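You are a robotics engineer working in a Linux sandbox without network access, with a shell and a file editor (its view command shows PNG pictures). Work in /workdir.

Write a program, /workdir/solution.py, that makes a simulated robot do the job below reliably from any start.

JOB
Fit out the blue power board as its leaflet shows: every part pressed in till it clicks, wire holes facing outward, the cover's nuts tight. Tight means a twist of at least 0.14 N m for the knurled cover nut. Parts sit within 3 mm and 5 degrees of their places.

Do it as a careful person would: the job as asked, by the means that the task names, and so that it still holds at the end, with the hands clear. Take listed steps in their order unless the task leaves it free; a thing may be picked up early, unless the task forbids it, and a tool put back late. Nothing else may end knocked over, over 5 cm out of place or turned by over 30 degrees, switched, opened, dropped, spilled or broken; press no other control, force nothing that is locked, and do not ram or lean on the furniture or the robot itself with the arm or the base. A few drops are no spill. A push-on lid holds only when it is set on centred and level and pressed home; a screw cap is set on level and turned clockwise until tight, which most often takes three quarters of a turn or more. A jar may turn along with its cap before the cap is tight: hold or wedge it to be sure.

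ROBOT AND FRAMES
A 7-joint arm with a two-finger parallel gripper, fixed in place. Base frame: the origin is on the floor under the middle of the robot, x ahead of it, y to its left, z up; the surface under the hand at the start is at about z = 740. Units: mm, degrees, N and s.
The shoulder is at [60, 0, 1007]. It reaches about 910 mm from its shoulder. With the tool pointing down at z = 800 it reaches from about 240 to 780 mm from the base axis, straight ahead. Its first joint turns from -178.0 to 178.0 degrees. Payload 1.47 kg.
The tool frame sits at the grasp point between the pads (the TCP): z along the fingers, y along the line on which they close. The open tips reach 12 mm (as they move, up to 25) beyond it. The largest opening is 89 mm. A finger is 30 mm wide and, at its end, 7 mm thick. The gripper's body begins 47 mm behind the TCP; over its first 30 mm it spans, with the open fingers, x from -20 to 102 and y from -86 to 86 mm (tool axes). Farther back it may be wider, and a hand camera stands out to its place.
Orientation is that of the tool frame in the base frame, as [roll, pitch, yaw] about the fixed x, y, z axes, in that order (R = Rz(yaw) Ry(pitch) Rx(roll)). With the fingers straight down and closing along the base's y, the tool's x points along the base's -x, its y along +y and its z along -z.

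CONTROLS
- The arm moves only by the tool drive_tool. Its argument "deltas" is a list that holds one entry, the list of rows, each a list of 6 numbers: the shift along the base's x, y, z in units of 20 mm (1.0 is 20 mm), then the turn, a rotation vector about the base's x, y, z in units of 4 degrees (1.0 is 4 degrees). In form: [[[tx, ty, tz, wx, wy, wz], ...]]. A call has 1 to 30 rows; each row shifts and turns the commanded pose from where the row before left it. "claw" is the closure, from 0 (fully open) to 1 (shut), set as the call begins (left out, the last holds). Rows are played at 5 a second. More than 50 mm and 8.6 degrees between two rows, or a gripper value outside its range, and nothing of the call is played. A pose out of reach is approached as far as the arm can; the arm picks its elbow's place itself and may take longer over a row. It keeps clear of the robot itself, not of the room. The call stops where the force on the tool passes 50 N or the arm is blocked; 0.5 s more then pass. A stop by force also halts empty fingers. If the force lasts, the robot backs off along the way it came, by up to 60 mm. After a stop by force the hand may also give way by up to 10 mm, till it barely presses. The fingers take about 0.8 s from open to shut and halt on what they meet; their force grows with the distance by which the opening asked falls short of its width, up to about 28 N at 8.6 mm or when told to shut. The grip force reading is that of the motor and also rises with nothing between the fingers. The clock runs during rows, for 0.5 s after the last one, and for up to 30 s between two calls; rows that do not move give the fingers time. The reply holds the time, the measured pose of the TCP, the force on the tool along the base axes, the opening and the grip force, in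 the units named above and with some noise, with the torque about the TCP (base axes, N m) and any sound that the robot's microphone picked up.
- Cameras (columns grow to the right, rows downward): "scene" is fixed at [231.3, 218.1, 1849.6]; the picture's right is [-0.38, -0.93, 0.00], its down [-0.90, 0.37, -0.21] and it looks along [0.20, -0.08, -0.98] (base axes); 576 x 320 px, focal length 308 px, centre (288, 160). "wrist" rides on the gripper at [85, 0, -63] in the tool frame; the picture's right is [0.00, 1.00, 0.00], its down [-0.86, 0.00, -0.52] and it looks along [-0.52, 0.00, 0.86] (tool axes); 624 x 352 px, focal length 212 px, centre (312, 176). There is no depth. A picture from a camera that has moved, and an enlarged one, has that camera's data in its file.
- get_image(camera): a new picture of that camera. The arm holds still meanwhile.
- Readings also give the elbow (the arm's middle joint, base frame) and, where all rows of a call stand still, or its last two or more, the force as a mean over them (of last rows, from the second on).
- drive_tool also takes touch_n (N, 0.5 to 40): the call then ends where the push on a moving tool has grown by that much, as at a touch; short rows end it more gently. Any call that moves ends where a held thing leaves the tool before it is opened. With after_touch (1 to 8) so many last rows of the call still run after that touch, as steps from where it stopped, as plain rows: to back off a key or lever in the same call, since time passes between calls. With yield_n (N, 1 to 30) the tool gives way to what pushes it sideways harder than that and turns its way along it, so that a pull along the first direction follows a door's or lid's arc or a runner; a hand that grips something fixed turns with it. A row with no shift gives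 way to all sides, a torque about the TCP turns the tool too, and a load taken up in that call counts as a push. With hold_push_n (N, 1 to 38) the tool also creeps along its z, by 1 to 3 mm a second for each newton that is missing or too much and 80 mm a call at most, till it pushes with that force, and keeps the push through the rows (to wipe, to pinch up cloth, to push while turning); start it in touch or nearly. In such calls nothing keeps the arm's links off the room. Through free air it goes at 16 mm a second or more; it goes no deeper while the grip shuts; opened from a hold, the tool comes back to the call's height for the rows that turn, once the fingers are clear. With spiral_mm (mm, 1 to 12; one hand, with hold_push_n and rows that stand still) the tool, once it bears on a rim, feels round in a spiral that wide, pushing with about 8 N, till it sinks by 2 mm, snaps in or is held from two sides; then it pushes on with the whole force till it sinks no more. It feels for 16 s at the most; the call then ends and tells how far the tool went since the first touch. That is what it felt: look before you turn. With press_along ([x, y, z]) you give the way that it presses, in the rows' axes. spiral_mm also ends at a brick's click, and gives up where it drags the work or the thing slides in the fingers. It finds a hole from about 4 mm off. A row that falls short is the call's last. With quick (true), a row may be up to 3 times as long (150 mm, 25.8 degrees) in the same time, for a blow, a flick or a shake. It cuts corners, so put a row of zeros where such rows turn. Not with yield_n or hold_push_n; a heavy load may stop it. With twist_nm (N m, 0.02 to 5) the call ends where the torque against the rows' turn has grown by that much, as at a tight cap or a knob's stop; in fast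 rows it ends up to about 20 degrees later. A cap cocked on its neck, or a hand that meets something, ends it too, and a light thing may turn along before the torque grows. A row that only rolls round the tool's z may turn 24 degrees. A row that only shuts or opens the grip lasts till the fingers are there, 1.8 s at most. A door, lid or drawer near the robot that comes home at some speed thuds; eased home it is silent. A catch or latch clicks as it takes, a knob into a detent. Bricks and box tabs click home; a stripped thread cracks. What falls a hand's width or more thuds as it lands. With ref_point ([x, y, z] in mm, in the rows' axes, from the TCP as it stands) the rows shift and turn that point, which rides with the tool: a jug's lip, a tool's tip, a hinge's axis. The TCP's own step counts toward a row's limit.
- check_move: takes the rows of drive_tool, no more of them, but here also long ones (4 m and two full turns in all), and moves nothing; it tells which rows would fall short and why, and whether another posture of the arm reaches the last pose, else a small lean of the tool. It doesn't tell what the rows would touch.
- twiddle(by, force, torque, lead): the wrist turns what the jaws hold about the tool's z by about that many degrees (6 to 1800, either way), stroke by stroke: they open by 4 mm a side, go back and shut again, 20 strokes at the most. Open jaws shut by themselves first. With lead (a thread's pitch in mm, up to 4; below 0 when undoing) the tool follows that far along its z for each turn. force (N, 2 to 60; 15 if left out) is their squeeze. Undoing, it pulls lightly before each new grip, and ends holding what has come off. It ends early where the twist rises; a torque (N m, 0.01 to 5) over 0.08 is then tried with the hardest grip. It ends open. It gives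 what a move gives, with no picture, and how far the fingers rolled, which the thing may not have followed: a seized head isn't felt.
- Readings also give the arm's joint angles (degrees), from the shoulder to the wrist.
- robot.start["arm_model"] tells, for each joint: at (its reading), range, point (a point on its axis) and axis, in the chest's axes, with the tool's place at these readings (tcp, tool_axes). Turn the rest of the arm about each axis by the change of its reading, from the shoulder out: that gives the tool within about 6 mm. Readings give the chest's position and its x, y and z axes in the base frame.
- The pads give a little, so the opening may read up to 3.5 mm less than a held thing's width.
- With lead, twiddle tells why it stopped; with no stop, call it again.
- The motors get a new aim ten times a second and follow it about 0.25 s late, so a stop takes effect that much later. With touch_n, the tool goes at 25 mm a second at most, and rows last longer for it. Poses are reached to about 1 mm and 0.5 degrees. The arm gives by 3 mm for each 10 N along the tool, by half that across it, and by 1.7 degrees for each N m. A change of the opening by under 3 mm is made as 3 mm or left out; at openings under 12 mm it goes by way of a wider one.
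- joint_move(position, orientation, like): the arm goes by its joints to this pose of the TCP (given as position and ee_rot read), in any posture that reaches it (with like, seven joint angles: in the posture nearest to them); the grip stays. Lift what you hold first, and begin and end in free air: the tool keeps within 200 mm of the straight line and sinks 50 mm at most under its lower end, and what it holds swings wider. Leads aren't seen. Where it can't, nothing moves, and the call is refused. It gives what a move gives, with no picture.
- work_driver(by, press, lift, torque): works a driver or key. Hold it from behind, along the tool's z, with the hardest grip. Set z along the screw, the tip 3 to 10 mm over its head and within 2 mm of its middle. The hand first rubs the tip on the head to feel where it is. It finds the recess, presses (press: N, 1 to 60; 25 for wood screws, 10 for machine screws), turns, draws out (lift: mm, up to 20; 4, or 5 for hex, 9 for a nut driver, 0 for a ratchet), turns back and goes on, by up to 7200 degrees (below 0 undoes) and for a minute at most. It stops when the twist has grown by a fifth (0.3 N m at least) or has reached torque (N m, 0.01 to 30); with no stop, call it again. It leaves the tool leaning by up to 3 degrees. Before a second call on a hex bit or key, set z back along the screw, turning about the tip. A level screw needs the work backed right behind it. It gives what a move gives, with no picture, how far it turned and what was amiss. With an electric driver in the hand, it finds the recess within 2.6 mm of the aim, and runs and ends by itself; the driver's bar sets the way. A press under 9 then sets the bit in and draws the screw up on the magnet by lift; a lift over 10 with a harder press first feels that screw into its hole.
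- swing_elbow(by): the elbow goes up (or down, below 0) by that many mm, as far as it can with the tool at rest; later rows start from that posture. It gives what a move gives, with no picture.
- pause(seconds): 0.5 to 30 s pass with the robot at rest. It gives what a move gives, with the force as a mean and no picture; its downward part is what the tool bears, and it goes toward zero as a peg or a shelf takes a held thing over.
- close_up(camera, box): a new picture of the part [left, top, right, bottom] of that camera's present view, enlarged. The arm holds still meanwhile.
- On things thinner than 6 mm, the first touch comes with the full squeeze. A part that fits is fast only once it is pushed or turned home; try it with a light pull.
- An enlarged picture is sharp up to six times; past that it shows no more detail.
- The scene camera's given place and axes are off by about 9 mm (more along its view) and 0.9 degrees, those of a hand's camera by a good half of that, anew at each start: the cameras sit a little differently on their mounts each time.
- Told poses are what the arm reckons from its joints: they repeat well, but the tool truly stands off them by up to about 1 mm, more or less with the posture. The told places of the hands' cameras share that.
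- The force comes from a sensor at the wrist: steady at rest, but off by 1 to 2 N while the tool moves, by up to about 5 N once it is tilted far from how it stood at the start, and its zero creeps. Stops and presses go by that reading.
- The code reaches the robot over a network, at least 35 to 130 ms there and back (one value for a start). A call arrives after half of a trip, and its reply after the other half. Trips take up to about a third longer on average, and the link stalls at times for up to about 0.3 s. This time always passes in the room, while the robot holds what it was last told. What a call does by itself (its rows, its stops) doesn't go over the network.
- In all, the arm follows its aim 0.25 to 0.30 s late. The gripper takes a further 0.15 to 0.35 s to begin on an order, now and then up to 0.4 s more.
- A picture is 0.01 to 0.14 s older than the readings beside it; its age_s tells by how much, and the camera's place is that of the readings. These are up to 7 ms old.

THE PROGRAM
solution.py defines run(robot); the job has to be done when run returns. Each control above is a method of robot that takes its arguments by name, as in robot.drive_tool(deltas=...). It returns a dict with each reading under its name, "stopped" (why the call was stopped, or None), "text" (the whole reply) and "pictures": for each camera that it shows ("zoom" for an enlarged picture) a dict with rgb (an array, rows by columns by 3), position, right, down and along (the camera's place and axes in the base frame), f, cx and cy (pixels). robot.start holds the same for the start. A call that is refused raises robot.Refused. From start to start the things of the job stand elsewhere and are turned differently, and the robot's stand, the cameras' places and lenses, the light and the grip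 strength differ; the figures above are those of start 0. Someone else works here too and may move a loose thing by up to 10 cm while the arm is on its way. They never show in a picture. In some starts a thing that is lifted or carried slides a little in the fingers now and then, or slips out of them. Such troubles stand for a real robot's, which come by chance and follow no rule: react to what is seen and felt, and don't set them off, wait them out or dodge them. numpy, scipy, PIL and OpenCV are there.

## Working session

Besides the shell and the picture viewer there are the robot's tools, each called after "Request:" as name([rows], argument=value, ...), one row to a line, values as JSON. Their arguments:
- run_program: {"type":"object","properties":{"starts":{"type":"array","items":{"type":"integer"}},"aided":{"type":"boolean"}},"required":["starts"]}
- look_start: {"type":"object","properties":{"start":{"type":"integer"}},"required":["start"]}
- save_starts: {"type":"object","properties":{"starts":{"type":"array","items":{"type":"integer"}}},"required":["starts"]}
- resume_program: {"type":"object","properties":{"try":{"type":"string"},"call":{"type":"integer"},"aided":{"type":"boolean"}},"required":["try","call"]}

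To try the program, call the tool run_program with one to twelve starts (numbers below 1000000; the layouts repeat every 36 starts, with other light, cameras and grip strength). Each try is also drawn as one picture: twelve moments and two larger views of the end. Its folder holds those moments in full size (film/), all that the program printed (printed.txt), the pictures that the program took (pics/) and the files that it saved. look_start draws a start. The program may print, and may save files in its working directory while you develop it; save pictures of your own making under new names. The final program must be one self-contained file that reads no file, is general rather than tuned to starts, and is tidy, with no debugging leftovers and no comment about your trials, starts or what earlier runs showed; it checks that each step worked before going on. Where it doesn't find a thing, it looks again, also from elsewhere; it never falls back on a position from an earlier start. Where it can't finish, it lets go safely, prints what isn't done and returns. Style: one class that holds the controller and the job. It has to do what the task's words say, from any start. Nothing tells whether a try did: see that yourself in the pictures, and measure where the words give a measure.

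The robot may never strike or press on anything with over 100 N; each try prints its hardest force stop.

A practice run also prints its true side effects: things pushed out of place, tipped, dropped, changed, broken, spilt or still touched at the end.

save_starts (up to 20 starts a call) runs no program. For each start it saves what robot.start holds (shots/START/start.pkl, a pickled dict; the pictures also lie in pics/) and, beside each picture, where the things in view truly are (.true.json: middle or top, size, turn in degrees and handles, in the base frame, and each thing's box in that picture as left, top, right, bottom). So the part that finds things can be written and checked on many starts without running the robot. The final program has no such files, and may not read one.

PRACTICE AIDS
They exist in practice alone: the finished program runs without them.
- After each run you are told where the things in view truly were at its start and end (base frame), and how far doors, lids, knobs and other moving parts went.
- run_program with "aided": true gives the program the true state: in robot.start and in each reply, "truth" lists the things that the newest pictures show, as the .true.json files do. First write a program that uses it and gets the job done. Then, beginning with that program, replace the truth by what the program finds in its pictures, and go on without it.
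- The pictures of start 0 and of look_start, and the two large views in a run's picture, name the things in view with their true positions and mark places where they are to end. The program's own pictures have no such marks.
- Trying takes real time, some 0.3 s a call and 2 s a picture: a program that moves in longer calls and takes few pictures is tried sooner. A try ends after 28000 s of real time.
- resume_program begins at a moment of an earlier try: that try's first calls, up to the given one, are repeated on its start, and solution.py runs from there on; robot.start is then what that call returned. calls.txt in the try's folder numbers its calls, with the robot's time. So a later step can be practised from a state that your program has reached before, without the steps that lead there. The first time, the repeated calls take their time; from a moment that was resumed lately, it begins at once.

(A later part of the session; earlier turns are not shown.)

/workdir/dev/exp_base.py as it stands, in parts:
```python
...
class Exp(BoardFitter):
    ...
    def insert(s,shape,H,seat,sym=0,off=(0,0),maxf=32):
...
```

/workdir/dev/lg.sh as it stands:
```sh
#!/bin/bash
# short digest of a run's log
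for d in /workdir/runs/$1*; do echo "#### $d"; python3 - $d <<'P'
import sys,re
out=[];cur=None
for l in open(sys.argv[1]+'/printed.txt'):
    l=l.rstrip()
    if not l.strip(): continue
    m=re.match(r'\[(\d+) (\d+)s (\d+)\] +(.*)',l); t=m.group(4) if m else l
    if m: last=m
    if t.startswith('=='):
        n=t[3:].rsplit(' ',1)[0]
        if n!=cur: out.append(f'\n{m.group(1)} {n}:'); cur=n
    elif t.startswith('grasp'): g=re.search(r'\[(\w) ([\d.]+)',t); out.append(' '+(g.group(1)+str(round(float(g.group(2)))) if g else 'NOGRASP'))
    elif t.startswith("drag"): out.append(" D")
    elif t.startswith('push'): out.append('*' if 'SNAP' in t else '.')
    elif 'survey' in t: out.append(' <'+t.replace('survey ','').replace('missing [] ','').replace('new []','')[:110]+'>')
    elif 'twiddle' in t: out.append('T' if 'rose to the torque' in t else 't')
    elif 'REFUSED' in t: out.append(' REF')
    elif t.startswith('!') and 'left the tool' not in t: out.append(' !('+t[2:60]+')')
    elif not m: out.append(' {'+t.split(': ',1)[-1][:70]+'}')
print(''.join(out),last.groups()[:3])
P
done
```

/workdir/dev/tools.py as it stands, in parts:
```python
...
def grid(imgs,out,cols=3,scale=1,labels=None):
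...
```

Request:
run_program(starts=[60,41,47,56])

```text
start 60: the program ran to its end; ended at 4019 s after 2656 calls; force stops 0; side effects: none; picture: runs/026_start60/film.png
truly, at the start (base frame, mm): blue power board middle [612.0, 123.0, 765.0], turned -92.0 degrees; clear fuse cover middle [723.0, 138.0, 747.0], turned -90.0 degrees; black relay middle [608.0, 458.0, 758.0], turned 91.0 degrees; grey relay middle [785.0, 452.0, 754.0], turned -136.0 degrees; yellow relay middle [641.0, 304.0, 760.0], turned -84.0 degrees; teal relay middle [452.0, 70.0, 754.0], turned -160.0 degrees; purple blade fuse middle [801.0, -217.0, 742.0], turned -84.0 degrees; orange blade fuse middle [750.0, 33.0, 742.0], turned 156.0 degrees; brown blade fuse middle [711.0, -236.0, 742.0], turned -125.0 degrees; red blade fuse middle [421.0, 108.0, 742.0], turned -83.0 degrees; blue blade fuse middle [748.0, -157.0, 746.0], turned -10.0 degrees; yellow blade fuse middle [417.0, -74.0, 742.0], turned -178.0 degrees; finned converter module middle [393.0, 303.0, 754.0], turned -160.0 degrees; round alarm buzzer middle [423.0, 241.0, 751.0], turned 153.0 degrees; six pole terminal middle [389.0, -169.0, 747.0], turned 174.0 degrees; two pole terminal middle [502.0, 3.0, 747.0], turned -140.0 degrees
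truly, at the end (base frame, mm): blue power board middle [545.0, -115.0, 777.0], turned -117.0 degrees; clear fuse cover middle [556.0, -91.0, 782.0], turned -117.0 degrees; black relay middle [419.0, 156.0, 758.0], turned -60.0 degrees; grey relay middle [785.0, 452.0, 754.0], turned -136.0 degrees; yellow relay middle [641.0, 304.0, 760.0], turned -84.0 degrees; teal relay middle [452.0, 70.0, 754.0], turned -160.0 degrees; purple blade fuse middle [584.0, -39.0, 774.0], turned 63.0 degrees; orange blade fuse middle [573.0, -60.0, 774.0], turned -117.0 degrees; brown blade fuse middle [562.0, -81.0, 773.0], turned -117.0 degrees; red blade fuse middle [552.0, -103.0, 773.0], turned -117.0 degrees; blue blade fuse middle [541.0, -124.0, 773.0], turned -117.0 degrees; yellow blade fuse middle [530.0, -146.0, 773.0], turned -117.0 degrees; finned converter module middle [393.0, 303.0, 754.0], turned -160.0 degrees; round alarm buzzer middle [423.0, 241.0, 751.0], turned 153.0 degrees; six pole terminal middle [389.0, -169.0, 747.0], turned 174.0 degrees; two pole terminal middle [502.0, 3.0, 747.0], turned -151.0 degrees
uzzer, module, 6 pole terminal, 2 pole terminal, 4 pole terminal, 3 pole terminal, 5 pole terminal

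start 41: the program ran to its end; ended at 3996 s after 3028 calls; force stops 0; side effects: none; picture: runs/026_start41/film.png
truly, at the start (base frame, mm): blue power board middle [439.0, -11.0, 765.0], turned -30.0 degrees; clear fuse cover middle [639.0, -51.0, 747.0], turned 91.0 degrees; black relay middle [696.0, 267.0, 758.0], turned 8.0 degrees; grey relay middle [572.0, 339.0, 754.0], turned 129.0 degrees; yellow relay middle [687.0, 366.0, 754.0], turned -147.0 degrees; teal relay middle [746.0, 295.0, 754.0], turned 122.0 degrees; purple blade fuse middle [682.0, -181.0, 742.0], turned 180.0 degrees; orange blade fuse middle [274.0, -214.0, 742.0], turned 178.0 degrees; brown blade fuse middle [669.0, -329.0, 748.0], turned 37.0 degrees; red blade fuse middle [589.0, -259.0, 748.0], turned -127.0 degrees; blue blade fuse middle [375.0, -296.0, 742.0], turned 166.0 degrees; yellow blade fuse middle [441.0, -347.0, 742.0], turned 10.0 degrees; finned converter module middle [319.0, 198.0, 754.0], turned 95.0 degrees; round alarm buzzer middle [706.0, 119.0, 751.0], turned 151.0 degrees; six pole terminal middle [529.0, -370.0, 747.0], turned 28.0 degrees; two pole terminal middle [698.0, 66.0, 747.0], turned -85.0 degrees
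truly, at the end (base frame, mm): blue power board middle [375.0, 228.0, 781.0], turned -70.0 degrees; clear fuse cover middle [367.0, 254.0, 784.0], turned 110.0 degrees; black relay middle [696.0, 267.0, 758.0], turned 8.0 degrees; grey relay middle [572.0, 339.0, 754.0], turned 129.0 degrees; yellow relay middle [687.0, 366.0, 754.0], turned -147.0 degrees; teal relay middle [746.0, 295.0, 754.0], turned 122.0 degrees; finned converter module middle [300.0, 236.0, 755.0], turned 105.0 degrees; round alarm buzzer middle [706.0, 119.0, 751.0], turned 151.0 degrees; six pole terminal middle [529.0, -370.0, 747.0], turned 28.0 degrees; two pole terminal middle [698.0, 66.0, 747.0], turned -85.0 degrees; four pole terminal middle [614.0, -320.0, 753.0], turned -52.0 degrees; three pole terminal middle [423.0, -203.0, 747.0], turned -88.0 degrees; five pole terminal middle [785.0, -266.0, 747.0], turned -111.0 degrees; knurled cover nut middle [345.0, -320.0, 746.0], turned -179.0 degrees; knurled cover nut middle [340.0, 336.0, 796.0], turned 17.0 degrees; fuse holder middle [562.0, -256.0, 747.0], turned -90.0 degrees
uzzer, module, 6 pole terminal, 2 pole terminal, 4 pole terminal, 3 pole terminal, 5 pole terminal

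start 47: the program ran to its end; ended at 2938 s after 1799 calls; force stops 0; side effects: none; picture: runs/026_start47/film.png
truly, at the start (base frame, mm): blue power board middle [546.0, -10.0, 765.0], turned -92.0 degrees; clear fuse cover middle [709.0, -44.0, 747.0], turned -94.0 degrees; black relay middle [723.0, 264.0, 754.0], turned 118.0 degrees; grey relay middle [725.0, 119.0, 754.0], turned 2.0 degrees; yellow relay middle [526.0, 292.0, 760.0], turned 82.0 degrees; teal relay middle [663.0, 352.0, 754.0], turned -42.0 degrees; purple blade fuse middle [672.0, -344.0, 748.0], turned -96.0 degrees; orange blade fuse middle [469.0, -267.0, 747.0], turned -163.0 degrees; brown blade fuse middle [410.0, -364.0, 742.0], turned -17.0 degrees; red blade fuse middle [395.0, -224.0, 742.0], turned -167.0 degrees; blue blade fuse middle [582.0, -183.0, 748.0], turned -8.0 degrees; yellow blade fuse middle [762.0, -253.0, 742.0], turned 84.0 degrees; finned converter module middle [396.0, 275.0, 754.0], turned -80.0 degrees; round alarm buzzer middle [519.0, 357.0, 751.0], turned 101.0 degrees; six pole terminal middle [651.0, -258.0, 753.0], turned -22.0 degrees; two pole terminal middle [485.0, -365.0, 747.0], turned -57.0 degrees
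truly, at the end (base frame, mm): blue power board middle [545.0, -11.0, 765.0], turned -92.0 degrees; clear fuse cover middle [546.0, 16.0, 769.0], turned -92.0 degrees; yellow relay middle [592.0, -6.0, 770.0], turned -92.0 degrees; teal relay middle [591.0, -52.0, 770.0], turned -91.0 degrees; purple blade fuse middle [547.0, 75.0, 761.0], turned 88.0 degrees; orange blade fuse middle [547.0, 51.0, 761.0], turned -92.0 degrees; brown blade fuse middle [547.0, 27.0, 761.0], turned -92.0 degrees; red blade fuse middle [546.0, 3.0, 761.0], turned -92.0 degrees; blue blade fuse middle [545.0, -21.0, 761.0], turned -92.0 degrees; yellow blade fuse middle [545.0, -45.0, 761.0], turned -92.0 degrees; finned converter module middle [585.0, -106.0, 766.0], turned -92.0 degrees; round alarm buzzer middle [535.0, -110.0, 762.0], turned -91.0 degrees; six pole terminal middle [498.0, 81.0, 761.0], turned -92.0 degrees; two pole terminal middle [497.0, 36.0, 761.0], turned -92.0 degrees; four pole terminal middle [496.0, -7.0, 761.0], turned -91.0 degrees; three pole terminal middle [494.0, -51.0, 761.0], turned -91.0 degrees
P 0.8 [2.3 -0.6 2]
[1796 2934s 4114]   let go [492 -99.3 757.4] tilt 23.7
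The board is fitted out.

start 56: the program ran to its end; ended at 3130 s after 2112 calls; force stops 0; side effects: none; picture: runs/026_start56/film.png
truly, at the start (base frame, mm): blue power board middle [545.0, 1.0, 765.0], turned -92.0 degrees; clear fuse cover middle [373.0, 40.0, 747.0], turned 74.0 degrees; black relay middle [502.0, 264.0, 765.0], turned -76.0 degrees; grey relay middle [719.0, 54.0, 754.0], turned -12.0 degrees; yellow relay middle [720.0, 306.0, 754.0], turned 2.0 degrees; teal relay middle [662.0, 68.0, 754.0], turned -98.0 degrees; purple blade fuse middle [362.0, -83.0, 742.0], turned 61.0 degrees; orange blade fuse middle [694.0, -195.0, 747.0], turned -7.0 degrees; brown blade fuse middle [561.0, -181.0, 748.0], turned 73.0 degrees; red blade fuse middle [419.0, -133.0, 742.0], turned 40.0 degrees; blue blade fuse middle [648.0, -198.0, 748.0], turned 157.0 degrees; yellow blade fuse middle [552.0, -234.0, 748.0], turned 71.0 degrees; finned converter module middle [352.0, 250.0, 754.0], turned -47.0 degrees; round alarm buzzer middle [404.0, 326.0, 751.0], turned 137.0 degrees; six pole terminal middle [760.0, -310.0, 747.0], turned -121.0 degrees; two pole terminal middle [445.0, -238.0, 747.0], turned -141.0 degrees
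truly, at the end (base frame, mm): blue power board middle [544.0, 0.0, 765.0], turned -92.0 degrees; clear fuse cover middle [545.0, 26.0, 769.0], turned 88.0 degrees; black relay middle [594.0, 97.0, 770.0], turned -92.0 degrees; grey relay middle [593.0, 51.0, 770.0], turned -92.0 degrees; yellow relay middle [591.0, 5.0, 770.0], turned -92.0 degrees; teal relay middle [590.0, -41.0, 770.0], turned -92.0 degrees; purple blade fuse middle [547.0, 86.0, 761.0], turned 88.0 degrees; orange blade fuse middle [546.0, 62.0, 761.0], turned -92.0 degrees; brown blade fuse middle [546.0, 38.0, 761.0], turned -92.0 degrees; red blade fuse middle [545.0, 14.0, 762.0], turned -92.0 degrees; blue blade fuse middle [544.0, -10.0, 761.0], turned -92.0 degrees; yellow blade fuse middle [543.0, -34.0, 761.0], turned -92.0 degrees; finned converter module middle [584.0, -95.0, 766.0], turned -92.0 degrees; round alarm buzzer middle [533.0, -99.0, 762.0], turned -94.0 degrees; six pole terminal middle [497.0, 92.0, 761.0], turned -92.0 degrees; two pole terminal middle [496.0, 47.0, 761.0], turned -92.0 degrees
P 1.4 [2.2 -0.9 2]
[2109 3127s 4425]   let go [491.8 -88.7 758] tilt 23.6
The board is fitted out.
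```

```bash
cd /workdir/dev; ./lg.sh 026 | cut -c1-420
```

```text
#### /workdir/runs/026_start41
 <x001 >
80 purple fuse: L11 F6*
166 orange fuse: F11*
215 brown fuse: L11 F9 L13 F9 L15 F9.*
492 red fuse: L12 F9.*
605 blue fuse: L11 F10*
692 yellow fuse: F6*
741 cover: F1.
787 left nut: {it isn't where it was seen} <x079 new [[left nut [609 -205 749]] [right nut [400 -166 740]] [black relay [571 258 773]] [grey relay [795 -1> F2...ttTT {it isn't tight on the cover} F2 {it slipped out of the fingers} <x092 missing [left nut] new [[black relay [697 267 765]] [grey relay [569 345 755]]]> <x093 missing [left nut] new [[6 pole terminal [529 -369 747]]]> REF <x094 missing [left nut] > {it is
2379 right nut: <x136 missing [left nut] > F2 {the board isn't where it was} {the board isn't where it was seen} <x142 new [[left nut [339 342 785]]]> {the board isn't where it was seen} <x143 > {the board isn't where it was seen} <x144 > {the board isn't where it was seen} <x145 > {the board isn't where it was seen} <x146 > {the board isn't where it was seen} <x147 > {the board isn't where it was seen} <x148 > {the 
#### /workdir/runs/026_start47
 <x001 >
69 purple fuse: L14 F7*
166 orange fuse: L13 F9.*
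281 brown fuse: L11 F10.*
403 red fuse: L11 F9.*
534 blue fuse: L13 F9.*
654 yellow fuse: L46 F6 REF*
752 cover: F1.
802 left nut: F2.ttTT
871 right nut: F2.ttTT
946 black relay: L10 F4*
1034 grey relay: S7 F1*
1124 yellow relay: S6 F1*
1218 teal relay: F3*
1272 buzzer: S5 F2*
1360 module: F1*
1407 6 pole terminal: L10 F6*
1500 2 pole terminal: L10 F4*
1598 4 pole terminal: F6.*
1659 3 pole terminal: L10 F6*
1749 5 pole terminal: F6* {The board is fitted out.} ('1796', '2934', '4114')
#### /workdir/runs/026_start56
 <x001 missing [orange fuse] >
77 purple fuse: F7*
122 orange fuse: <x008 new [[orange fuse [693 -198 747]] [cover [373 42 740]] [6 pole terminal [761 -310 749]]]> L72 D L49 D L11 F9.*
339 brown fuse: L11 F10.*
461 red fuse: F10.*
544 blue fuse: L11 F10*
631 yellow fuse: L16 F6*
713 cover: F1.
764 left nut: F2.ttTT
836 right nut: F2 F2.ttTT
946 black relay: F1*
992 grey relay: S9 F1*
1083 yellow relay: S7 F1 {it slipped out of the fingers} <x108 new [[yellow relay [408 328 754]] [buzzer [454 335 745]]]> S8 F1*
1288 teal relay: F3.*
1357 buzzer: F2*
1404 module: F1*
1452 6 pole terminal: L10 {it doesn't look as it did} {it isn't where it was seen} <x141 new [[6 pole terminal [780 -362 750]]]> L12 F6. L15 F6*
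1729 2 pole terminal: F4*
1777 4 pole terminal: L10 F6.....*
1934 3 pole terminal: L10 F6*
2019 5 pole terminal: L10 F5* {The board is fitted out.} ('2109', '3127', '4425')
#### /workdir/runs/026_start60
 <x001 >
71 purple fuse: L17 F6*
165 orange fuse: L11 F9.*
300 brown fuse: L12 F9.*
429 red fuse: L11 F9.*
562 blue fuse: L54 D L49 D L36 {the jaws didn't get it} L34 D L36 {the jaws didn't get it} {it isn't where it was seen} <x055 new [[blue fuse [641 -229 741]] [cover [724 138 740]]]> L12 F9.*
870 yellow fuse: L11 F6*
966 cover: F1..
1027 left nut: NOGRASP {the jaws can't get at it} NOGRASP {the jaws can't get at it} NOGRASP {the jaws can't get at it} NOGRASP {the jaws can't get at it} NOGRASP {the jaws can't get at it} NOGRASP {the jaws can't get at it} NOGRASP {the jaws can't get at it} NOGRASP {the jaws can't get at it} NOGRASP {the jaws can't get at it} NOGRASP {the jaws can't get at it} NOGRASP {the jaws can't get at it} NOGRASP {the jaws ca
1391 right nut: F2.ttTT {it isn't tight on the cover} F2 {it slipped out of the fingers} <x124 new [[right nut [606 50 778]]]> F2 {it slipped out of the fingers} <x128 missing [right nut] > <x129 missing [right nut] new [[black relay [610 452 760]]]> REF <x130 missing [right nut] new [[grey relay [865 -95 777]]]> {it isn't to be seen} <x131 missing [right nut] new [[grey relay [799 465 754]]]> <x132 missing [right nu
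1812 black relay: L10 F4 {the board isn't where it was} {the board isn't where it was seen} <x143 new [[right nut [517 -170 790]]]> {the board isn't where it was seen} <x144 > {the board isn't where it was seen} <x145 > {the board isn't where it was seen} <x146 > {the board isn't where it was seen} <x147 > {the board isn't where it was seen} <x148 > {the board isn't where it was seen} <x149 new [[grey relay [799 465 
```

```bash
cd /workdir/runs; awk '/== cover 1/{f=1} f{print; n++} n>75{exit}' 026_start41/printed.txt | cut -c1-250
```

```text
[741 993s 1192] == cover 1
[750 1004s 1201] x072 cover [[638.9 -51.9 740] 91.24 0.5]
[750 1004s 1202] grasp cover [F 1 risk 1 tilt 0 w 34 44 jaws [0 1 -0]]
[755 1011s 1207] x073 last [0 0 0] [0 0 0] 0.59
[761 1019s 1213]   touch False [-1.1 -0.3 -1.1] [0.3 0.1 -0.4] zero [0.8 0.3 0.5] 
[763 1022s 1215]   shut 34.1 [0 0.1 -0.3]
[767 1024s 1219] x074 held [-0.4 -0 -0.7] [-0 0.2 0.2] 0.75
[770 1027s 1225] x075 board [-0.4 -0.4 0.7] [0 0 -0] 0.67
[773 1030s 1229] x076 held [-0 -0 -0.1] [-0 0.1 -0] 0.75
[774 1030s 1231] x077 sharp [0.2 0.2 0.6] [0 0 0] 0.67
[781 1038s 1243]   touch True [-0 -0.1 4] [-0.5 -0.9 0.3] zero [0.6 0.4 -0.7] 
[785 1043s 1256]   push 0.7:1 0.2:2 -0.3:7 no snap 0 [-0.5 -1.8 2.8]
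[785 1043s 1256]   let go [417.3 2.5 763] tilt 0.5
[787 1046s 1259] == left nut 1
[796 1056s 1269]   near small tray [-0.4 0.2 0] [0 0 -0]
[796 1056s 1269] x078 insp NONE left nut [643.3 -200.4 751.1]
left nut: it isn't where it was seen
[797 1057s 1271] == left nut 2
[840 1091s 1365] x079 survey missing [] new [[left nut [609 -205 749]] [right nut [400 -166 740]] [black relay [571 258 773]] [grey relay [795 -170 795]] [yellow relay [682 363 756]] [teal relay [743 302 755]] [buzzer [707 120 747]] [2 pole terminal 
[848 1128s 1390]   near small tray [-0.1 0.5 0] [0 0 -0]
[848 1128s 1390] x080 insp left nut [607.3 -204.5 753.4] up [0 -0.01 1] low 7.16 sc 118.02 0.74 0.73 lead 32.08 shade [0.21 -0.81 0.4]
[848 1128s 1401] grasp left nut [F 1.6 risk 1.6 tilt 0 w 22 32 jaws [0.9 0.5 -0]]
[852 1146s 1413] x081 last [-0.2 -0.3 0] [0 0 0] 0.76
[858 1153s 1418]   touch False [0.1 -0.2 0.3] [-0.2 0.1 0.2] zero [1.2 0.1 0] 
[860 1156s 1421]   shut 22 [0.2 -0.1 -0.2]
[863 1158s 1425] x082 held [-0.7 -0.1 0.3] [-0.3 0.1 0] 0.83
[867 1163s 1432] x083 board [-0.1 -0 0.6] [0 0 -0.1] 0.67
[869 1167s 1437] x084 held [-0.5 -0 0.5] [-0 0 -0] 0.83
[869 1167s 1437] x085 sharp [-0.2 0 0.4] [0 0 0] 0.63
[876 1174s 1448]   touch True [0.3 -0.1 14.3] [-0.1 0.3 0.2] zero [1.5 -0.1 -0.5] 
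[879 1178s 1455]   push 12.6:4 12.5:8 no snap 12.5 [-0.5 0.3 1.2]
[881 1179s 1458] x086 held [0.2 0 -0.2] [0 -0.1 0] 0.82
[888 1186s 1470]   touch True [-0.2 -0 13.5] [0.5 -0.1 0] zero [0.8 0 0] 
[891 1190s 1479]   push 12.5:3 12.4:8 no snap 12.5 [0.5 0 0.4]
[893 1191s 1482] x087 held [0.1 0 -0.1] [0 -0.1 0] 0.79
[900 1199s 1496]   touch True [0.3 0.2 7.8] [-0.2 0 -0.1] zero [1.3 -0.1 0] 
[904 1204s 1507]   push 4.6:0 4.6:5 4.5:10 no snap 4.6 [-0.9 2.4 2.6]
[904 1204s 1507]   let go [341.2 44.6 782.2] tilt 0.2
[911 1210s 1612]   ! twiddle [] None [341.3 45 803.6] 1150 [0.04 0.17 0.02]
[917 1279s 1711]   ! twiddle [] None [341.2 44.6 806.5] 475 [0.07 0.18 0.01]
[923 1348s 1793]   ! twiddle [] the twist at the wrist rose to the torque asked for [340.3 44.4 806.5] 573 [0 0.18 0.01]
[929 1395s 1820]   ! twiddle [] the twist at the wrist rose to the torque asked for [340.5 46.3 807.9] 44 [0.03 0.17 0.01]
[931 1410s 1822] x088 seated [-0.3 -0.3 3.1] [2.5 -1.2 0]
left nut: it isn't tight on the cover
[931 1410s 1822] == left nut 3
[938 1419s 1831]   near board NONE
[945 1428s 1841] fixture board [438.1 -12.3] -30.1 [-1.5 -1.4 0] [0 0 0.4]
[945 1428s 1842] x089 insp left nut [340 45 783.9] up [-0 -0 1] low 37.66 sc 106.28 0.79 0.72 lead 26.19 shade [0.21 -0.82 0.29]
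[945 1428s 1864] grasp left nut [F 1.6 risk 1.6 tilt 0 w 22 32 jaws [-0.8 0.6 -0]]
[948 1455s 1879] x090 last [0.1 -0.1 0] [0 0 0] 0.83
[954 1462s 1885]   touch False [0.2 0 -0.4] [-0.9 0.1 0.1] zero [1.2 -0.1 0.1] 
[956 1465s 1888]   shut 22 [-1.4 -0.2 0.1]
[959 1467s 1896] x091 held [-0.1 -0 2.4] [-0 0 -0] 0.62
[960 1467s 1900]   ! joint_move [] the held thing left the tool; the commanded pose is now the measured one [343.5 45.1 873]  
left nut: it slipped out of the fingers
[960 1469s 1900] == left nut 4
[1003 1506s 1977] x092 survey missing [left nut] new [[black relay [697 267 765]] [grey relay [569 345 755]]]
[1011 1542s 2004] fixture board [429.2 -3] -31.3 [-1.4 0.8 -1.2] [-0.2 0.4 -0]
[1053 1579s 2065] x093 survey missing [left nut] new [[6 pole terminal [529 -369 747]]]
[1054 1579s 2074] REFUSED joint_move it found no way there; nothing moved
[1096 1631s 2136] x094 survey missing [left nut] new []
left nut: it isn't to be seen
[1096 1631s 2136] == left nut 20
[1138 1678s 2203] x095 survey missing [] new [[left nut [333 55 777]]]
[1145 1703s 2221]   near board [0.1 -0.8 0] [0 0 -0.1]
[1145 1703s 2221] x096 insp left nut [332.5 54.7 783.8] up [0 -0 1] low 37.59 sc 117.58 0.78 0.76 lead 28.99 shade [0.21 -0.81 0.33]
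[1145 1703s 2244] grasp left nut [F 1.6 risk 1.6 tilt 0 w 22 32 jaws [-0.7 -0.7 -0]]
[1148 1730s 2262] x097 last [0 -0 0] [0 0 0] 0.85
[1154 1738s 2268]   touch False [-0.8 0.1 -0.4] [0.4 -0.1 0.4] zero [0.7 -0.4 0] 
[1156 1740s 2273]   shut 21.6 [-0.1 0.6 0.6]
[1158 1742s 2281]   ! drive_tool [] stopped in row 2: the held thing left the tool; the commanded pose is now the measured one [332.7 54.6 850.9]  
left nut: it slipped out of the fingers
[1158 1743s 2281] == left nut 21
[1201 1781s 2343] x098 survey missing [] new [[left nut [327 63 777]]]
[1209 1806s 2362] fixture board [422.3 3.3] -32.1 [-1.3 0.3 -1.1] [-0.2 0.5 -0]
[1218 1817s 2371]   near board [-0.2 -0.1 0] [0 0 -0]
```

```bash
cd /workdir/runs; awk '/== cover 1/{f=1} f{print; n++} n>26{exit}' 026_start60/printed.txt | cut -c1-250; echo ...; awk '/== right nut 1/{f=1} f{print; n++} n>45{exit}' 026_start60/printed.txt | cut -c1-250; grep -h seated 02[46]*/printed.txt | cut -c1-100
```

```text
[966 1328s 1624] == cover 1
[974 1336s 1634] x077 cover [[723.5 138.8 740] 89.91 0.45]
[974 1336s 1635] grasp cover [F 1 risk 1 tilt 0 w 34 44 jaws [0 1 0]]
[978 1344s 1642] x078 last [0 0 0] [0 0 0] 0.65
[984 1352s 1649]   touch False [0.2 0.1 0.8] [0.4 0.1 0.2] zero [0 0.7 -0.2] 
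[986 1354s 1652]   shut 34 [0.1 -0.2 0.5]
[990 1356s 1656] x079 held [-0.2 -0 -0.1] [0 -0.3 -0.1] 0.55
[993 1360s 1661] x080 board [0.4 0.2 0.6] [0 0 -0.1] 0.67
[996 1363s 1667] x081 held [-0 -0 -0.1] [0.1 0.1 0] 0.87
[997 1363s 1668] x082 sharp [-0.3 -0.2 0.2] [0 0 -0] 0.71
[1002 1369s 1680]   touch True [0.7 0.1 17.4] [-0 0.1 -0.1] zero [0.1 0.5 -0.3] 
[1005 1373s 1691]   push 15.1:2 15.0:6 no snap 14.2 [-0.7 -0.5 1.9]
[1008 1374s 1695] x083 held [0.1 -0 -0.1] [0 0 -0] 0.87
[1015 1382s 1711]   touch True [-0.3 0.5 13.1] [0.8 2.1 -0.1] zero [0 1 -0.2] 
[1025 1394s 1754]   push 11.1:0 9.5:0 7.2:0 5.5:1 3.6:1 1.4:1 0.2:2 -0.1:5 -0.1:7 no snap 0.1 [0.7 2.2 0.9]
[1025 1394s 1754]   let go [613.9 148.7 762.5] tilt 0.22
[1027 1397s 1758] == left nut 1
[1042 1416s 1776] x084 insp left nut [867 -137.8 747.3] up [-0 -0 1] low 1.11 sc 181.33 0.78 0.93 lead 40.97 shade [0.23 -0.84 0.42]
[1042 1416s 1776]   level 0
[1042 1416s 1777] grasp left nut None
left nut: the jaws can't get at it
[1043 1433s 1802] == left nut 2
[1054 1446s 1813] x085 insp left nut [867.1 -138 746.7] up [0 0 1] low 0.49 sc 183.09 0.78 0.93 lead 43.94 shade [0.23 -0.84 0.54]
[1054 1446s 1814]   level 0
[1054 1446s 1814] grasp left nut None
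left nut: the jaws can't get at it
[1055 1462s 1837] == left nut 3
...
[1391 2256s 2876] == right nut 1
[1398 2264s 2885]   near small tray [-0 -0.1 0] [0 0 0.1]
[1398 2264s 2885] x114 insp right nut [606.6 -210.8 747.4] up [0 -0.01 1] low 1.14 sc 115.1 0.77 0.71 lead 30.8 shade [0.21 -0.82 0.16]
[1398 2264s 2885]   level 0
[1398 2264s 2896] grasp right nut [F 1.7 risk 1.7 tilt 0 w 22 32 jaws [-0.9 0.4 -0]]
[1403 2282s 2908] x115 last [0 -0 0] [0 0 0] 0.78
[1405 2287s 2911]   touch False [0.3 0 -0.1] [-0.1 0 -0.3] zero [0.1 0.1 0.4] 
[1407 2289s 2913]   shut 22 [-0.2 0.1 0]
[1410 2292s 2916] x116 held [-0.4 -0.1 0.6] [-0.1 -0.1 0] 0.82
[1413 2295s 2921] x117 board [0.7 -2.1 0.3] [0 0 -0.1] 0.72
[1415 2298s 2925] x118 held [-0 0 0] [-0 -0 0] 0.81
[1415 2298s 2925] x119 sharp [-0.2 0.3 0.5] [0 0 -0.1] 0.7
[1422 2307s 2940]   touch True [-0.3 0.4 5.9] [1.1 0.2 -1.4] zero [0 0 -0.1] 
[1426 2312s 2956]   push 4.8:2 4.8:6 4.8:10 no snap 4.8 [0.4 0.1 0.9]
[1426 2312s 2956]   let go [611.1 61.7 782.2] tilt 0.22
[1433 2318s 3086]   ! twiddle [] None [610.8 61.9 804.9] 1180 [-0.05 0.03 -0.03]
[1439 2388s 3226]   ! twiddle [] None [609.7 61 802.3] 640 [-0.03 -0.03 -0.02]
[1445 2470s 3306]   ! twiddle [] the twist at the wrist rose to the torque asked for [610.4 62.5 802.5] 277 [-0.02 0.01 -0.03]
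[1451 2512s 3352]   ! twiddle [] the twist at the wrist rose to the torque asked for [610 62.4 804.8] 11 [-0.06 0 -0.03]
[1453 2533s 3354] x120 seated [0 -0.1 2.3] [1 0.4 -0.1]
right nut: it isn't tight on the cover
[1453 2533s 3354] == right nut 2
[1464 2546s 3367]   near board [-0.4 -0.1 0] [0 0 0.1]
[1464 2546s 3368] x121 insp right nut [610.4 62.1 784.4] up [0 -0 1] low 38.2 sc 140.16 0.81 0.85 lead 32.32 shade [0.22 -0.84 0.3]
[1464 2546s 3389] grasp right nut [F 1.6 risk 1.6 tilt 0 w 22 32 jaws [-0.5 -0.9 0]]
[1467 2576s 3409] x122 last [0.4 -0 0] [0 0 0] 0.85
[1473 2584s 3416]   touch False [0.7 0.1 -0.1] [0.2 0.5 -0.2] zero [0.1 -0.3 0.1] 
[1475 2587s 3421]   shut 22 [0.6 -0.6 0.1]
[1478 2589s 3431] x123 held [-0.1 -0 2.5] [0 0 -0] 0.55
[1479 2589s 3440]   ! joint_move [] the held thing left the tool; the commanded pose is now the measured one [617.2 60.4 881.6]  
right nut: it slipped out of the fingers
[1479 2591s 3440] == right nut 3
[1523 2634s 3499] x124 survey missing [] new [[right nut [606 50 778]]]
[1529 2652s 3515] fixture board [608.7 108.2] -92.8 [1.1 -0.4 -2.6] [0.9 -0.2 -0.1]
[1535 2661s 3524]   near board NONE
[1542 2667s 3533] fixture board [608.6 108.2] -92.6 [-0.1 -0.1 0] [0 0 0.1]
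[1542 2667s 3534] x125 insp right nut [605.9 47.7 786.2] up [-0.03 0.01 1] low 39.85 sc 136.68 0.77 0.82 lead 32.74 shade [0.21 -0.83 0.18]
[1542 2667s 3562] grasp right nut [F 1.6 risk 1.6 tilt 2 w 22 32 jaws [-0.4 -0.9 -0]]
[1545 2701s 3585] x126 last [-0.3 0.1 0] [0 0 0] 0.82
[1550 2708s 3591]   touch False [0.1 -0.2 -0.4] [-0.2 0.3 0.3] zero [-0.1 -0.3 -0.3] 
[1552 2711s 3597]   shut 21.2 [0.4 0.1 0.1]
[1555 2713s 3608] x127 held [-0.6 -0.1 0.6] [-0.1 -13.1 -0] 0.82
[1556 2713s 3618]   ! joint_move [] the held thing left the tool; the commanded pose is now the measured one [521.9 -179.6 863.5]  
right nut: it slipped out of the fingers
[1556 2716s 3618] == right nut 4
[1600 2754s 3678] x128 survey missing [right nut] new []
[195 283s 395] x012 seated [-0 -0 4.4] [-0.1 -0.3 -0.5]
[229 326s 434] x014 seated [-0 0.1 5.1] [-0.8 -0.2 0.1]
[474 650s 741] x033 seated [-0 0.1 4.2] [-0.5 0.3 -0.1]
[741 1017s 1087] x054 seated [0 -0.1 4.4] [0.5 -0.1 -0]
[772 1057s 1140] x056 seated [0 0.1 4.4] [-0.9 -0.1 -0.5]
[807 1100s 1182] x058 seated [-0 0.1 4.6] [-0.8 0.1 -0.2]
[839 1141s 1227] x060 seated [-0 0.2 4.3] [-1.4 0.1 -0.2]
[874 1184s 1274] x062 seated [0 0.1 4.1] [-0.9 0 -0.4]
[907 1226s 1320] x064 seated [-0 0.2 3.2] [-1.7 1.7 -0.7]
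[1204 1782s 1932] x089 seated [-0.2 0 0.7] [0 -0.7 0.1]
[1274 2045s 2331] x095 seated [0 -0.1 1.1] [0.4 0.3 -0.1]
[1016 1558s 1744] x083 seated [-0.2 0.1 0.3] [-0.2 -1 -0]
[1090 1824s 2126] x089 seated [0.1 -0.4 0.6] [2 -0.1 -0]
[907 1529s 1602] x073 seated [-0 0.1 1.4] [-1 -0.1 0]
[971 1785s 1912] x079 seated [-0.1 0 -0.3] [-0.1 -0.3 -0]
[876 1403s 1606] x074 seated [0.3 0.1 0.6] [-0.3 1.8 -0]
[940 1656s 1945] x080 seated [-0.1 -0 -0.1] [0.3 -0.7 0]
[931 1410s 1822] x088 seated [-0.3 -0.3 3.1] [2.5 -1.2 0]
[871 1430s 1941] x078 seated [0.5 -0.1 0] [-0.1 2.9 -0]
[946 1704s 2437] x085 seated [-0.3 0.1 -0.9] [-0.2 -1.5 0]
[836 1279s 1740] x073 seated [-0 -0.1 0.4] [-0.2 -0.2 -0]
[946 1634s 2358] x084 seated [0.3 -0.2 0.2] [0.4 1 -0]
[1453 2533s 3354] x120 seated [0 -0.1 2.3] [1 0.4 -0.1]
```

```bash
cd /workdir/runs; awk '/== brown fuse 2/{f=1} f{print; n++} n>42{exit}' 026_start41/printed.txt | cut -c1-200; grep "x079 survey" 026_start41/printed.txt; head -8 026_start41/printed.txt | cut -c1-200
```

```text
[257 347s 452] == brown fuse 2
[266 356s 461] x022 insp brown fuse [316.2 -392 742.3] up [1 -0.01 0.05] low -0.19 sc 116.27 0.75 0.76 lead 69.47 shade [0.32 -0.33 -0.27]
[266 356s 461]   level 0.42
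[266 356s 464] grasp brown fuse [F 9.2 risk 5 tilt 67 w 19 29 jaws [-0 -1 -0]]
[271 368s 471] x023 last [-0.3 0.2 0] [-0 0 0.1] 0.71
[279 378s 478]   touch True [0.4 0.9 1.6] [-0.2 -0.2 -0.1] zero [1 1.8 0.8] 
[280 380s 480]   shut 19.2 [-0.2 -0.3 0.2]
[283 382s 484] x024 held [-0 -0.1 0] [-0.1 0.1 0] 0.7
[288 390s 497] x025 held [-0.1 -0 0.1] [0.1 -0 -0.1] 0.76
[296 400s 509]   touch True [-0.6 -0.4 1.8] [-0.3 0.1 0] zero [0.3 -0.3 0.5] 
[296 400s 509]   let go [312.3 -392.1 746.6] tilt 0.14
[298 403s 512] == brown fuse 3
[307 413s 521] x026 insp brown fuse [320.6 -389.8 742.4] up [1 0 0.02] low -0.29 sc 112.23 0.75 0.72 lead 69.34 shade [0.31 -0.31 -0.23]
[307 413s 521]   level 0.23
[307 413s 523] grasp brown fuse [L 13.4 risk 2.4 tilt 0 w 19 29 jaws [-0 1 -0]]
[312 424s 531] x027 last [-0.1 -0.1 0] [0 -0 -0] 0.81
[320 434s 538]   touch True [0.3 0.5 2] [-0.5 -0.5 0.4] zero [0.9 0.1 0.4] 
[321 436s 540]   shut 19.2 [-0.4 -0.4 0]
[324 438s 544] x028 held [-0.4 -0 -0.2] [-0 0.1 -0] 0.78
[328 445s 553] x029 held [-0.1 -0 0.2] [0.1 0.1 -0.1] 0.75
[336 455s 565]   touch True [0.5 0.3 1.3] [-0.2 -0.8 0.2] zero [1 0.4 0.5] 
[336 455s 565]   let go [317 -389 742.6] tilt 1.5
[338 458s 568] == brown fuse 4
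[347 467s 577] x030 insp brown fuse [316.3 -392.5 742.5] up [1 -0.01 0.05] low 0.03 sc 113.23 0.73 0.76 lead 65.27 shade [0.32 -0.33 -0.27]
[347 467s 577]   level 0.22
[347 467s 580] grasp brown fuse [F 9.2 risk 5 tilt 67 w 19 29 jaws [-0 -1 -0]]
[352 478s 588] x031 last [0.2 0.2 0] [0 0 -0] 0.75
[358 486s 593]   touch False [1.6 -0.3 1.3] [0.3 0 0.8] zero [1.1 1.3 1] 
[360 489s 597]   shut 19.2 [0.2 0.1 0.1]
[363 491s 601] x032 held [-0.1 -0 0] [-0.1 0 0] 0.7
[368 499s 612] x033 held [-0.1 -0 0.1] [0 0 -0] 0.72
[376 508s 622]   touch True [-0.1 -0 2.2] [0.3 0.2 0.4] zero [0.5 -0.2 0.6] 
[376 508s 622]   let go [312.8 -391.7 747] tilt 0
[378 512s 624] == brown fuse 5
[387 521s 633] x034 insp brown fuse [314.7 -392 742.3] up [1 0 0.02] low -0.37 sc 97.32 0.72 0.65 lead 69.41 shade [0.31 -0.32 -0.28]
[387 521s 633]   level 0.31
[387 521s 635] grasp brown fuse [L 15.4 risk 2.4 tilt 0 w 19 29 jaws [-0 1 -0]]
[392 533s 642] x035 last [-0.5 -0.2 0] [0 0 -0.1] 0.82
[398 542s 648]   touch True [-0.6 -0.6 2.1] [0.3 -0.2 0.4] zero [0.4 0.1 0.4] 
[399 543s 650]   shut 19.2 [0.1 -0.4 0.3]
[402 545s 653] x036 held [-0.3 -0 -0.1] [0.1 0.1 -0.1] 0.78
[406 552s 663] x037 held [-0.1 -0 0.2] [0 0.1 -0.1] 0.72
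[414 562s 675]   touch True [-0.1 0.6 1.5] [-0.4 0.3 0] zero [0.8 -0.4 0.6] 
[840 1091s 1365] x079 survey missing [] new [[left nut [609 -205 749]] [right nut [400 -166 740]] [black relay [571 258 773]] [grey relay [795 -170 795]] [yellow relay [682 363 756]] [teal relay [743 302 755]] [buzzer [707 120 747]] [2 pole terminal [699 63 749]] [4 pole terminal [619 -319 754]] [3 pole terminal [429 -204 747]]]
[9 12s 11] mount [7.8 0.4 -2.3] [0.1 -0.2 -0.8] 0.78
[52 46s 120] x001 survey missing [] new []
[59 85s 145] mount [6.8 0.4 -4.1] [0 0.7 -0.8] 0.94
[65 92s 153] fixture board [439.4 -11] -30.4 [2.2 -0.3 -0.2] [-0.1 -0.3 -0]
[72 100s 163] fixture small tray [563.2 -255] -90.2 [2.1 -0.3 1.4] [-0.4 -0.3 0]
[80 110s 173] fixture relay tray [572.3 224.4] -90 [1.2 0.7 2.1] [-0.2 0 -0.2]
[80 110s 173] == purple fuse 1
[87 118s 181]   near small tray [-0.4 -0.7 0] [0 0 -0]
```

```bash
cd /workdir/runs; awk '/== right nut 1/{f=1} f{print; n++} n>13{exit}' 026_start56/printed.txt | cut -c1-200; echo; awk '/== 6 pole terminal 1/{f=1} f{print; n++} n>56{exit}' 026_start56/printed.txt | cut -c1-200; echo;  awk '/== 4 pole terminal 2/{f=1} f{print; n++} n>26{exit}' 026_start56/printed.txt | cut -c1-200
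```

```text
[836 1279s 1740] == right nut 1
[846 1290s 1751]   near small tray [0.6 0.5 0] [0 0 0.2]
[846 1290s 1752] x074 insp right nut [652.9 -334.9 753.3] up [0 -0 1] low 7.06 sc 173.01 0.78 0.95 lead 38.86 shade [0.22 -0.84 0.2]
[846 1290s 1771] grasp right nut [F 1.6 risk 1.6 tilt 0 w 22 32 jaws [1 0.1 0]]
[850 1316s 1788] x075 last [-0.2 -0.4 0] [0 0 0] 0.86
[856 1324s 1793]   touch False [-0.3 0.4 -0.3] [-0.2 0.4 0.1] zero [0.8 -0.8 -0.3] 
[858 1326s 1795]   shut 20.5 [0.1 0 0.5]
[861 1328s 1800] x076 held [-0.2 -0 -0] [-0 -0 0] 0.86
[866 1336s 1810] x077 held [-0.6 -0 0.6] [0 -0.1 0] 0.89
[874 1345s 1822]   touch True [-0.6 0.1 2.9] [0.3 -0 0.1] zero [0.5 -0.9 -0.1] 
[874 1345s 1822]   let go [351.3 -311.8 741.4] tilt 0.63
[876 1348s 1824] == right nut 2
[886 1360s 1835] x078 insp right nut [351.3 -312.1 747] up [-0 -0.01 1] low 0.75 sc 108.3 0.77 0.69 lead 29.3 shade [0.22 -0.83 0.13]
[886 1360s 1835]   level 0

[1452 2293s 3304] == 6 pole terminal 1
[1466 2310s 3322] x138 insp 6 pole terminal [759 -309.9 748] up [0 1 -0.01] low 0.26 sc 305.48 0.7 0.92 lead 53.19 shade [-0.8 -0.53 0.13]
[1466 2310s 3322]   level -0.26
[1466 2310s 3323] grasp 6 pole terminal [L 10.2 risk 1.2 tilt 15 w 34.3 44.3 jaws [1 -0 0]]
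[1472 2319s 3331] x139 last NONE 0.02
6 pole terminal: it doesn't look as it did
[1473 2320s 3332] == 6 pole terminal 2
[1484 2334s 3347] x140 insp NONE 6 pole terminal [759 -309.9 747.7]
6 pole terminal: it isn't where it was seen
[1485 2336s 3349] == 6 pole terminal 3
[1528 2369s 3408] x141 survey missing [] new [[6 pole terminal [780 -362 750]]]
[1537 2395s 3428] x142 insp 6 pole terminal [779.9 -361.2 747.4] up [0 1 -0.03] low -0.51 sc 304.72 0.69 0.93 lead 46.92 shade [-0.8 -0.53 0.13]
[1537 2395s 3429]   level 0.51
[1537 2395s 3429] grasp 6 pole terminal [L 11.6 risk 1.5 tilt 45 w 34.3 44.3 jaws [1 -0 0]]
[1543 2405s 3436] x143 last [0.3 -0.1 0] [0 0 0.1] 0.6
[1549 2412s 3442]   touch False [0.9 0 0.2] [0.6 -0.4 0.4] zero [-0.2 -1.9 -0.5] 
[1551 2416s 3445]   shut 34.3 [0.2 -0.3 0.4]
[1554 2419s 3449] x144 held [-1.7 -0 1.8] [-0 -0 -0] 0.75
[1560 2428s 3459] x145 held [-0.1 -0 -0.1] [0 0 -0] 0.74
[1566 2436s 3467]   touch True [-0.2 -0.1 1] [0.4 0.4 0.6] zero [1.2 -0.4 -0.6] 
[1566 2436s 3467]   let go [317.3 -345.8 747] tilt 43.11
[1568 2439s 3469] == 6 pole terminal 4
[1580 2454s 3483] x146 insp 6 pole terminal [320.3 -343.9 747.6] up [0 1 0] low 0.01 sc 309.31 0.65 0.93 lead 54.75 shade [-0.8 -0.52 0.08]
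[1580 2454s 3483]   level -0.01
[1580 2454s 3485] grasp 6 pole terminal [F 6.1 risk 4 tilt 64 w 34.3 44.3 jaws [1 -0 -0]]
[1586 2464s 3494] x147 last [-0.1 -0.5 0] [0 -0 0.1] 0.77
[1594 2474s 3502]   touch True [-0.4 0.1 1] [-0.1 0.6 0.5] zero [2 -1.5 -0.7] 
[1595 2476s 3503]   shut 34.3 [0.2 0.3 0.5]
[1598 2478s 3507] x148 held [-0.5 -0 0.7] [-0.1 0 0.1] 0.76
[1603 2485s 3517] x149 board [-1.9 -0.7 0.2] [0 0 -0.1] 0.58
[1605 2487s 3522] x150 held [-0.1 0 -0.2] [-0.1 4 0.1] 0.67
[1605 2487s 3522] x151 sharp [0 -0 0.3] [0 0 0] 0.5
[1612 2496s 3534]   touch True [-0.6 -0.2 9.5] [-0.6 -0 0.1] zero [1.6 -0.5 0.1] 
[1626 2512s 3589]   push 8.4:3 8.3:7 7.7:10 7.4:12 7.1:15(2.6,-0.2) 6.8:16(2.9,-0.2) 6.2:20(3.1,0.0) 5.2:20(4.1,-0.1) 3.9:21(4.1,-0.2) 2.2:21(4.2,-0.2) no snap 2.3 [2.2 0.6 2.7]
[1626 2512s 3589]   let go [499.2 90.9 759] tilt 29.7
[1628 2515s 3596] == 6 pole terminal 5
[1638 2525s 3607]   near board [-0.9 -0.7 0] [0 0 -0.2]
[1638 2525s 3609] x152 insp 6 pole terminal [519.3 90.6 762.8] up [-0 0 1] low 11.82 sc 57.81 0.47 0.61 lead 4.31 shade [-0.72 -0.5 -0.24]
[1646 2534s 3619]   near board [-0 -0.4 0] [0 0 0]
[1646 2534s 3620] x153 insp 6 pole terminal [521.6 90.4 759.6] up [0 0.01 -1] low 8.65 sc 147.5 0.67 0.69 lead 44.67 shade [-0.75 -0.5 -0.09]
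[1646 2534s 3622] grasp 6 pole terminal [L 15.4 risk 4.4 tilt 64 w 34.3 43.3 jaws [1 0 -0]]
[1655 2548s 3633] x154 last [0 0.5 0] [-0 -0 0.2] 0.66
[1661 2555s 3640]   touch False [-0.3 0.9 -0.1] [-0.4 -0.1 0.3] zero [-0.3 -4 0.3] 
[1663 2558s 3645]   shut 34.3 [-0.3 -0.1 0.2]
[1666 2560s 3649] x155 held [0 -0.1 0] [0.1 0.1 0.1] 0.71
[1674 2571s 3664] x156 held [-0.2 0.1 1] [-0.1 0.1 0.3] 0.69
[1682 2580s 3674]   touch True [0.2 0.1 2.5] [-0.2 0.2 0.2] zero [0.2 -1.7 -0.1] 
[1682 2580s 3674]   let go [329.6 333.5 748.6] tilt 26.1
[1684 2583s 3676] == 6 pole terminal 6
[1694 2594s 3687] x157 insp 6 pole terminal [331.7 331.8 747.8] up [-0.01 1 -0.01] low 0.07 sc 307.26 0.66 0.94 lead 66.66 shade [-0.75 -0.52 0.01]
[1694 2594s 3687]   level -0.07
[1694 2594s 3689] grasp 6 pole terminal [F 6.1 risk 3.5 tilt 64 w 34.3 44.4 jaws [1 0 -0]]
[1699 2603s 3695] x158 last [0 0.1 0] [-0 -0 -0.3] 0.59
[1705 2612s 3702]   touch True [0.3 0.2 0.4] [-0.2 -0.8 0.4] zero [1.9 -1.9 1.2] 
[1706 2614s 3704]   shut 34.3 [0.1 -0.6 0.3]
[1709 2616s 3707] x159 held [-0.2 -0.1 0.9] [-0.1 -0.1 0] 0.64
[1714 2623s 3716] x160 board [-0.9 0 0.2] [0 0 0] 0.64

[1814 2754s 3896] == 4 pole terminal 2
[1826 2770s 3910] x173 insp 4 pole terminal [367.7 -292.7 747.4] up [-0.01 1 -0.01] low -0.35 sc 238.17 0.67 0.93 lead 57.52 shade [-0.8 -0.53 0.05]
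[1826 2770s 3910]   level 0.35
[1826 2770s 3913] grasp 4 pole terminal [F 5.6 risk 2.7 tilt 67 w 24.1 34.3 jaws [1 0 -0]]
[1831 2780s 3919] x174 last [0.1 -0.1 0] [-0 0 -0.1] 0.57
[1839 2790s 3928]   touch True [1 0.1 0.8] [-0.1 -0 0.3] zero [0.6 -4.5 2] 
[1840 2792s 3929]   shut 24.4 [-0.7 -0.1 0.8]
[1843 2794s 3933] x175 held [-0.3 -0.2 0.9] [-0.2 -0 0] 0.64
[1848 2801s 3941] x176 board [-0.8 -0 0.4] [0 0 -0.1] 0.64
[1850 2804s 3946] x177 held [0.4 -0.2 -2] [0 0 -0.1] 0.56
[1850 2804s 3946] x178 sharp [0.2 -0 0.2] [0 0 0] 0.6
[1857 2812s 3959]   touch True [0 0.9 12.2] [0.5 -0.2 0.6] zero [1.5 -0.4 0.1] 
[1862 2818s 3975]   push 10.3:3 10.3:7 10.3:11 9.8:15(1.2,0.2) no snap 9.7 [-0.5 -0.2 3.3]
[1864 2819s 3978] x179 held [-0.1 -0 -0.3] [-0.1 -0 0] 0.58
[1871 2826s 3993]   touch True [-0.1 -0.4 10.8] [0.1 -0.1 0.3] zero [1.7 -0.5 0.4] 
[1876 2832s 4011]   push 9.9:3 9.9:8 9.8:12 9.8:15(0.3,0.0) no snap 9.8 [-0.2 -0.1 1.1]
[1878 2833s 4013] x180 held [-0 -0 -0.2] [-0 -0.1 0] 0.56
[1885 2840s 4026]   touch True [0.2 0.3 11.6] [0.3 0.5 -0.3] zero [1.6 -0.6 0.8] 
[1890 2846s 4043]   push 10.6:4 10.5:7 10.5:11 10.3:14(0.1,-0.1) no snap 10.4 [-0.6 0.3 2.4]
[1892 2846s 4046] x181 held [-0.2 -0 0.1] [-0 -0 -0] 0.64
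[1896 2851s 4057]   touch True [-0.3 -0 11.5] [-0.2 -0.3 0.4] zero [1.8 -0.5 0.3] 
[1901 2857s 4076]   push 10.5:3 10.4:8 10.4:12 10.2:15(0.4,0.3) no snap 10.3 [-0.6 -0.6 1.1]
[1903 2858s 4079] x182 held [-0.1 0.1 0] [-0.2 -0.1 0.2] 0.62
[1909 2864s 4091]   touch True [0.2 0 11.1] [0 -0 0] zero [1.5 -0.7 0.8] 
[1914 2870s 4107]   push 10.1:2 10.1:7 10.1:11 10.1:15(0.5,0.0) no snap 10.1 [0.4 -0.2 0.9]
[1916 2871s 4110] x183 held [0.2 0 1.4] [-0.1 -0.1 0.1] 0.59
[1923 2879s 4121]   touch True [0.7 0.5 8.3] [1.6 -0 0.6] zero [1.2 -0.7 0.3] 
```

```bash
cd /workdir/dev; cat > /tmp/v.py <<'E'
import sys; sys.path.insert(0,'/workdir/dev')
from tools import *
ims=[];L=[]
for n in (148,150,175,177,182,183):
    f=glob.glob(f'/workdir/runs/026_start56/x{n:03d}_*.jpg')[0]; ims.append(cv2.imread(f)[...,::-1]); L.append(n)
grid(ims,'/tmp/a.png',2,1,L)
E
python3 /tmp/v.py
```

```text
(no output)
```

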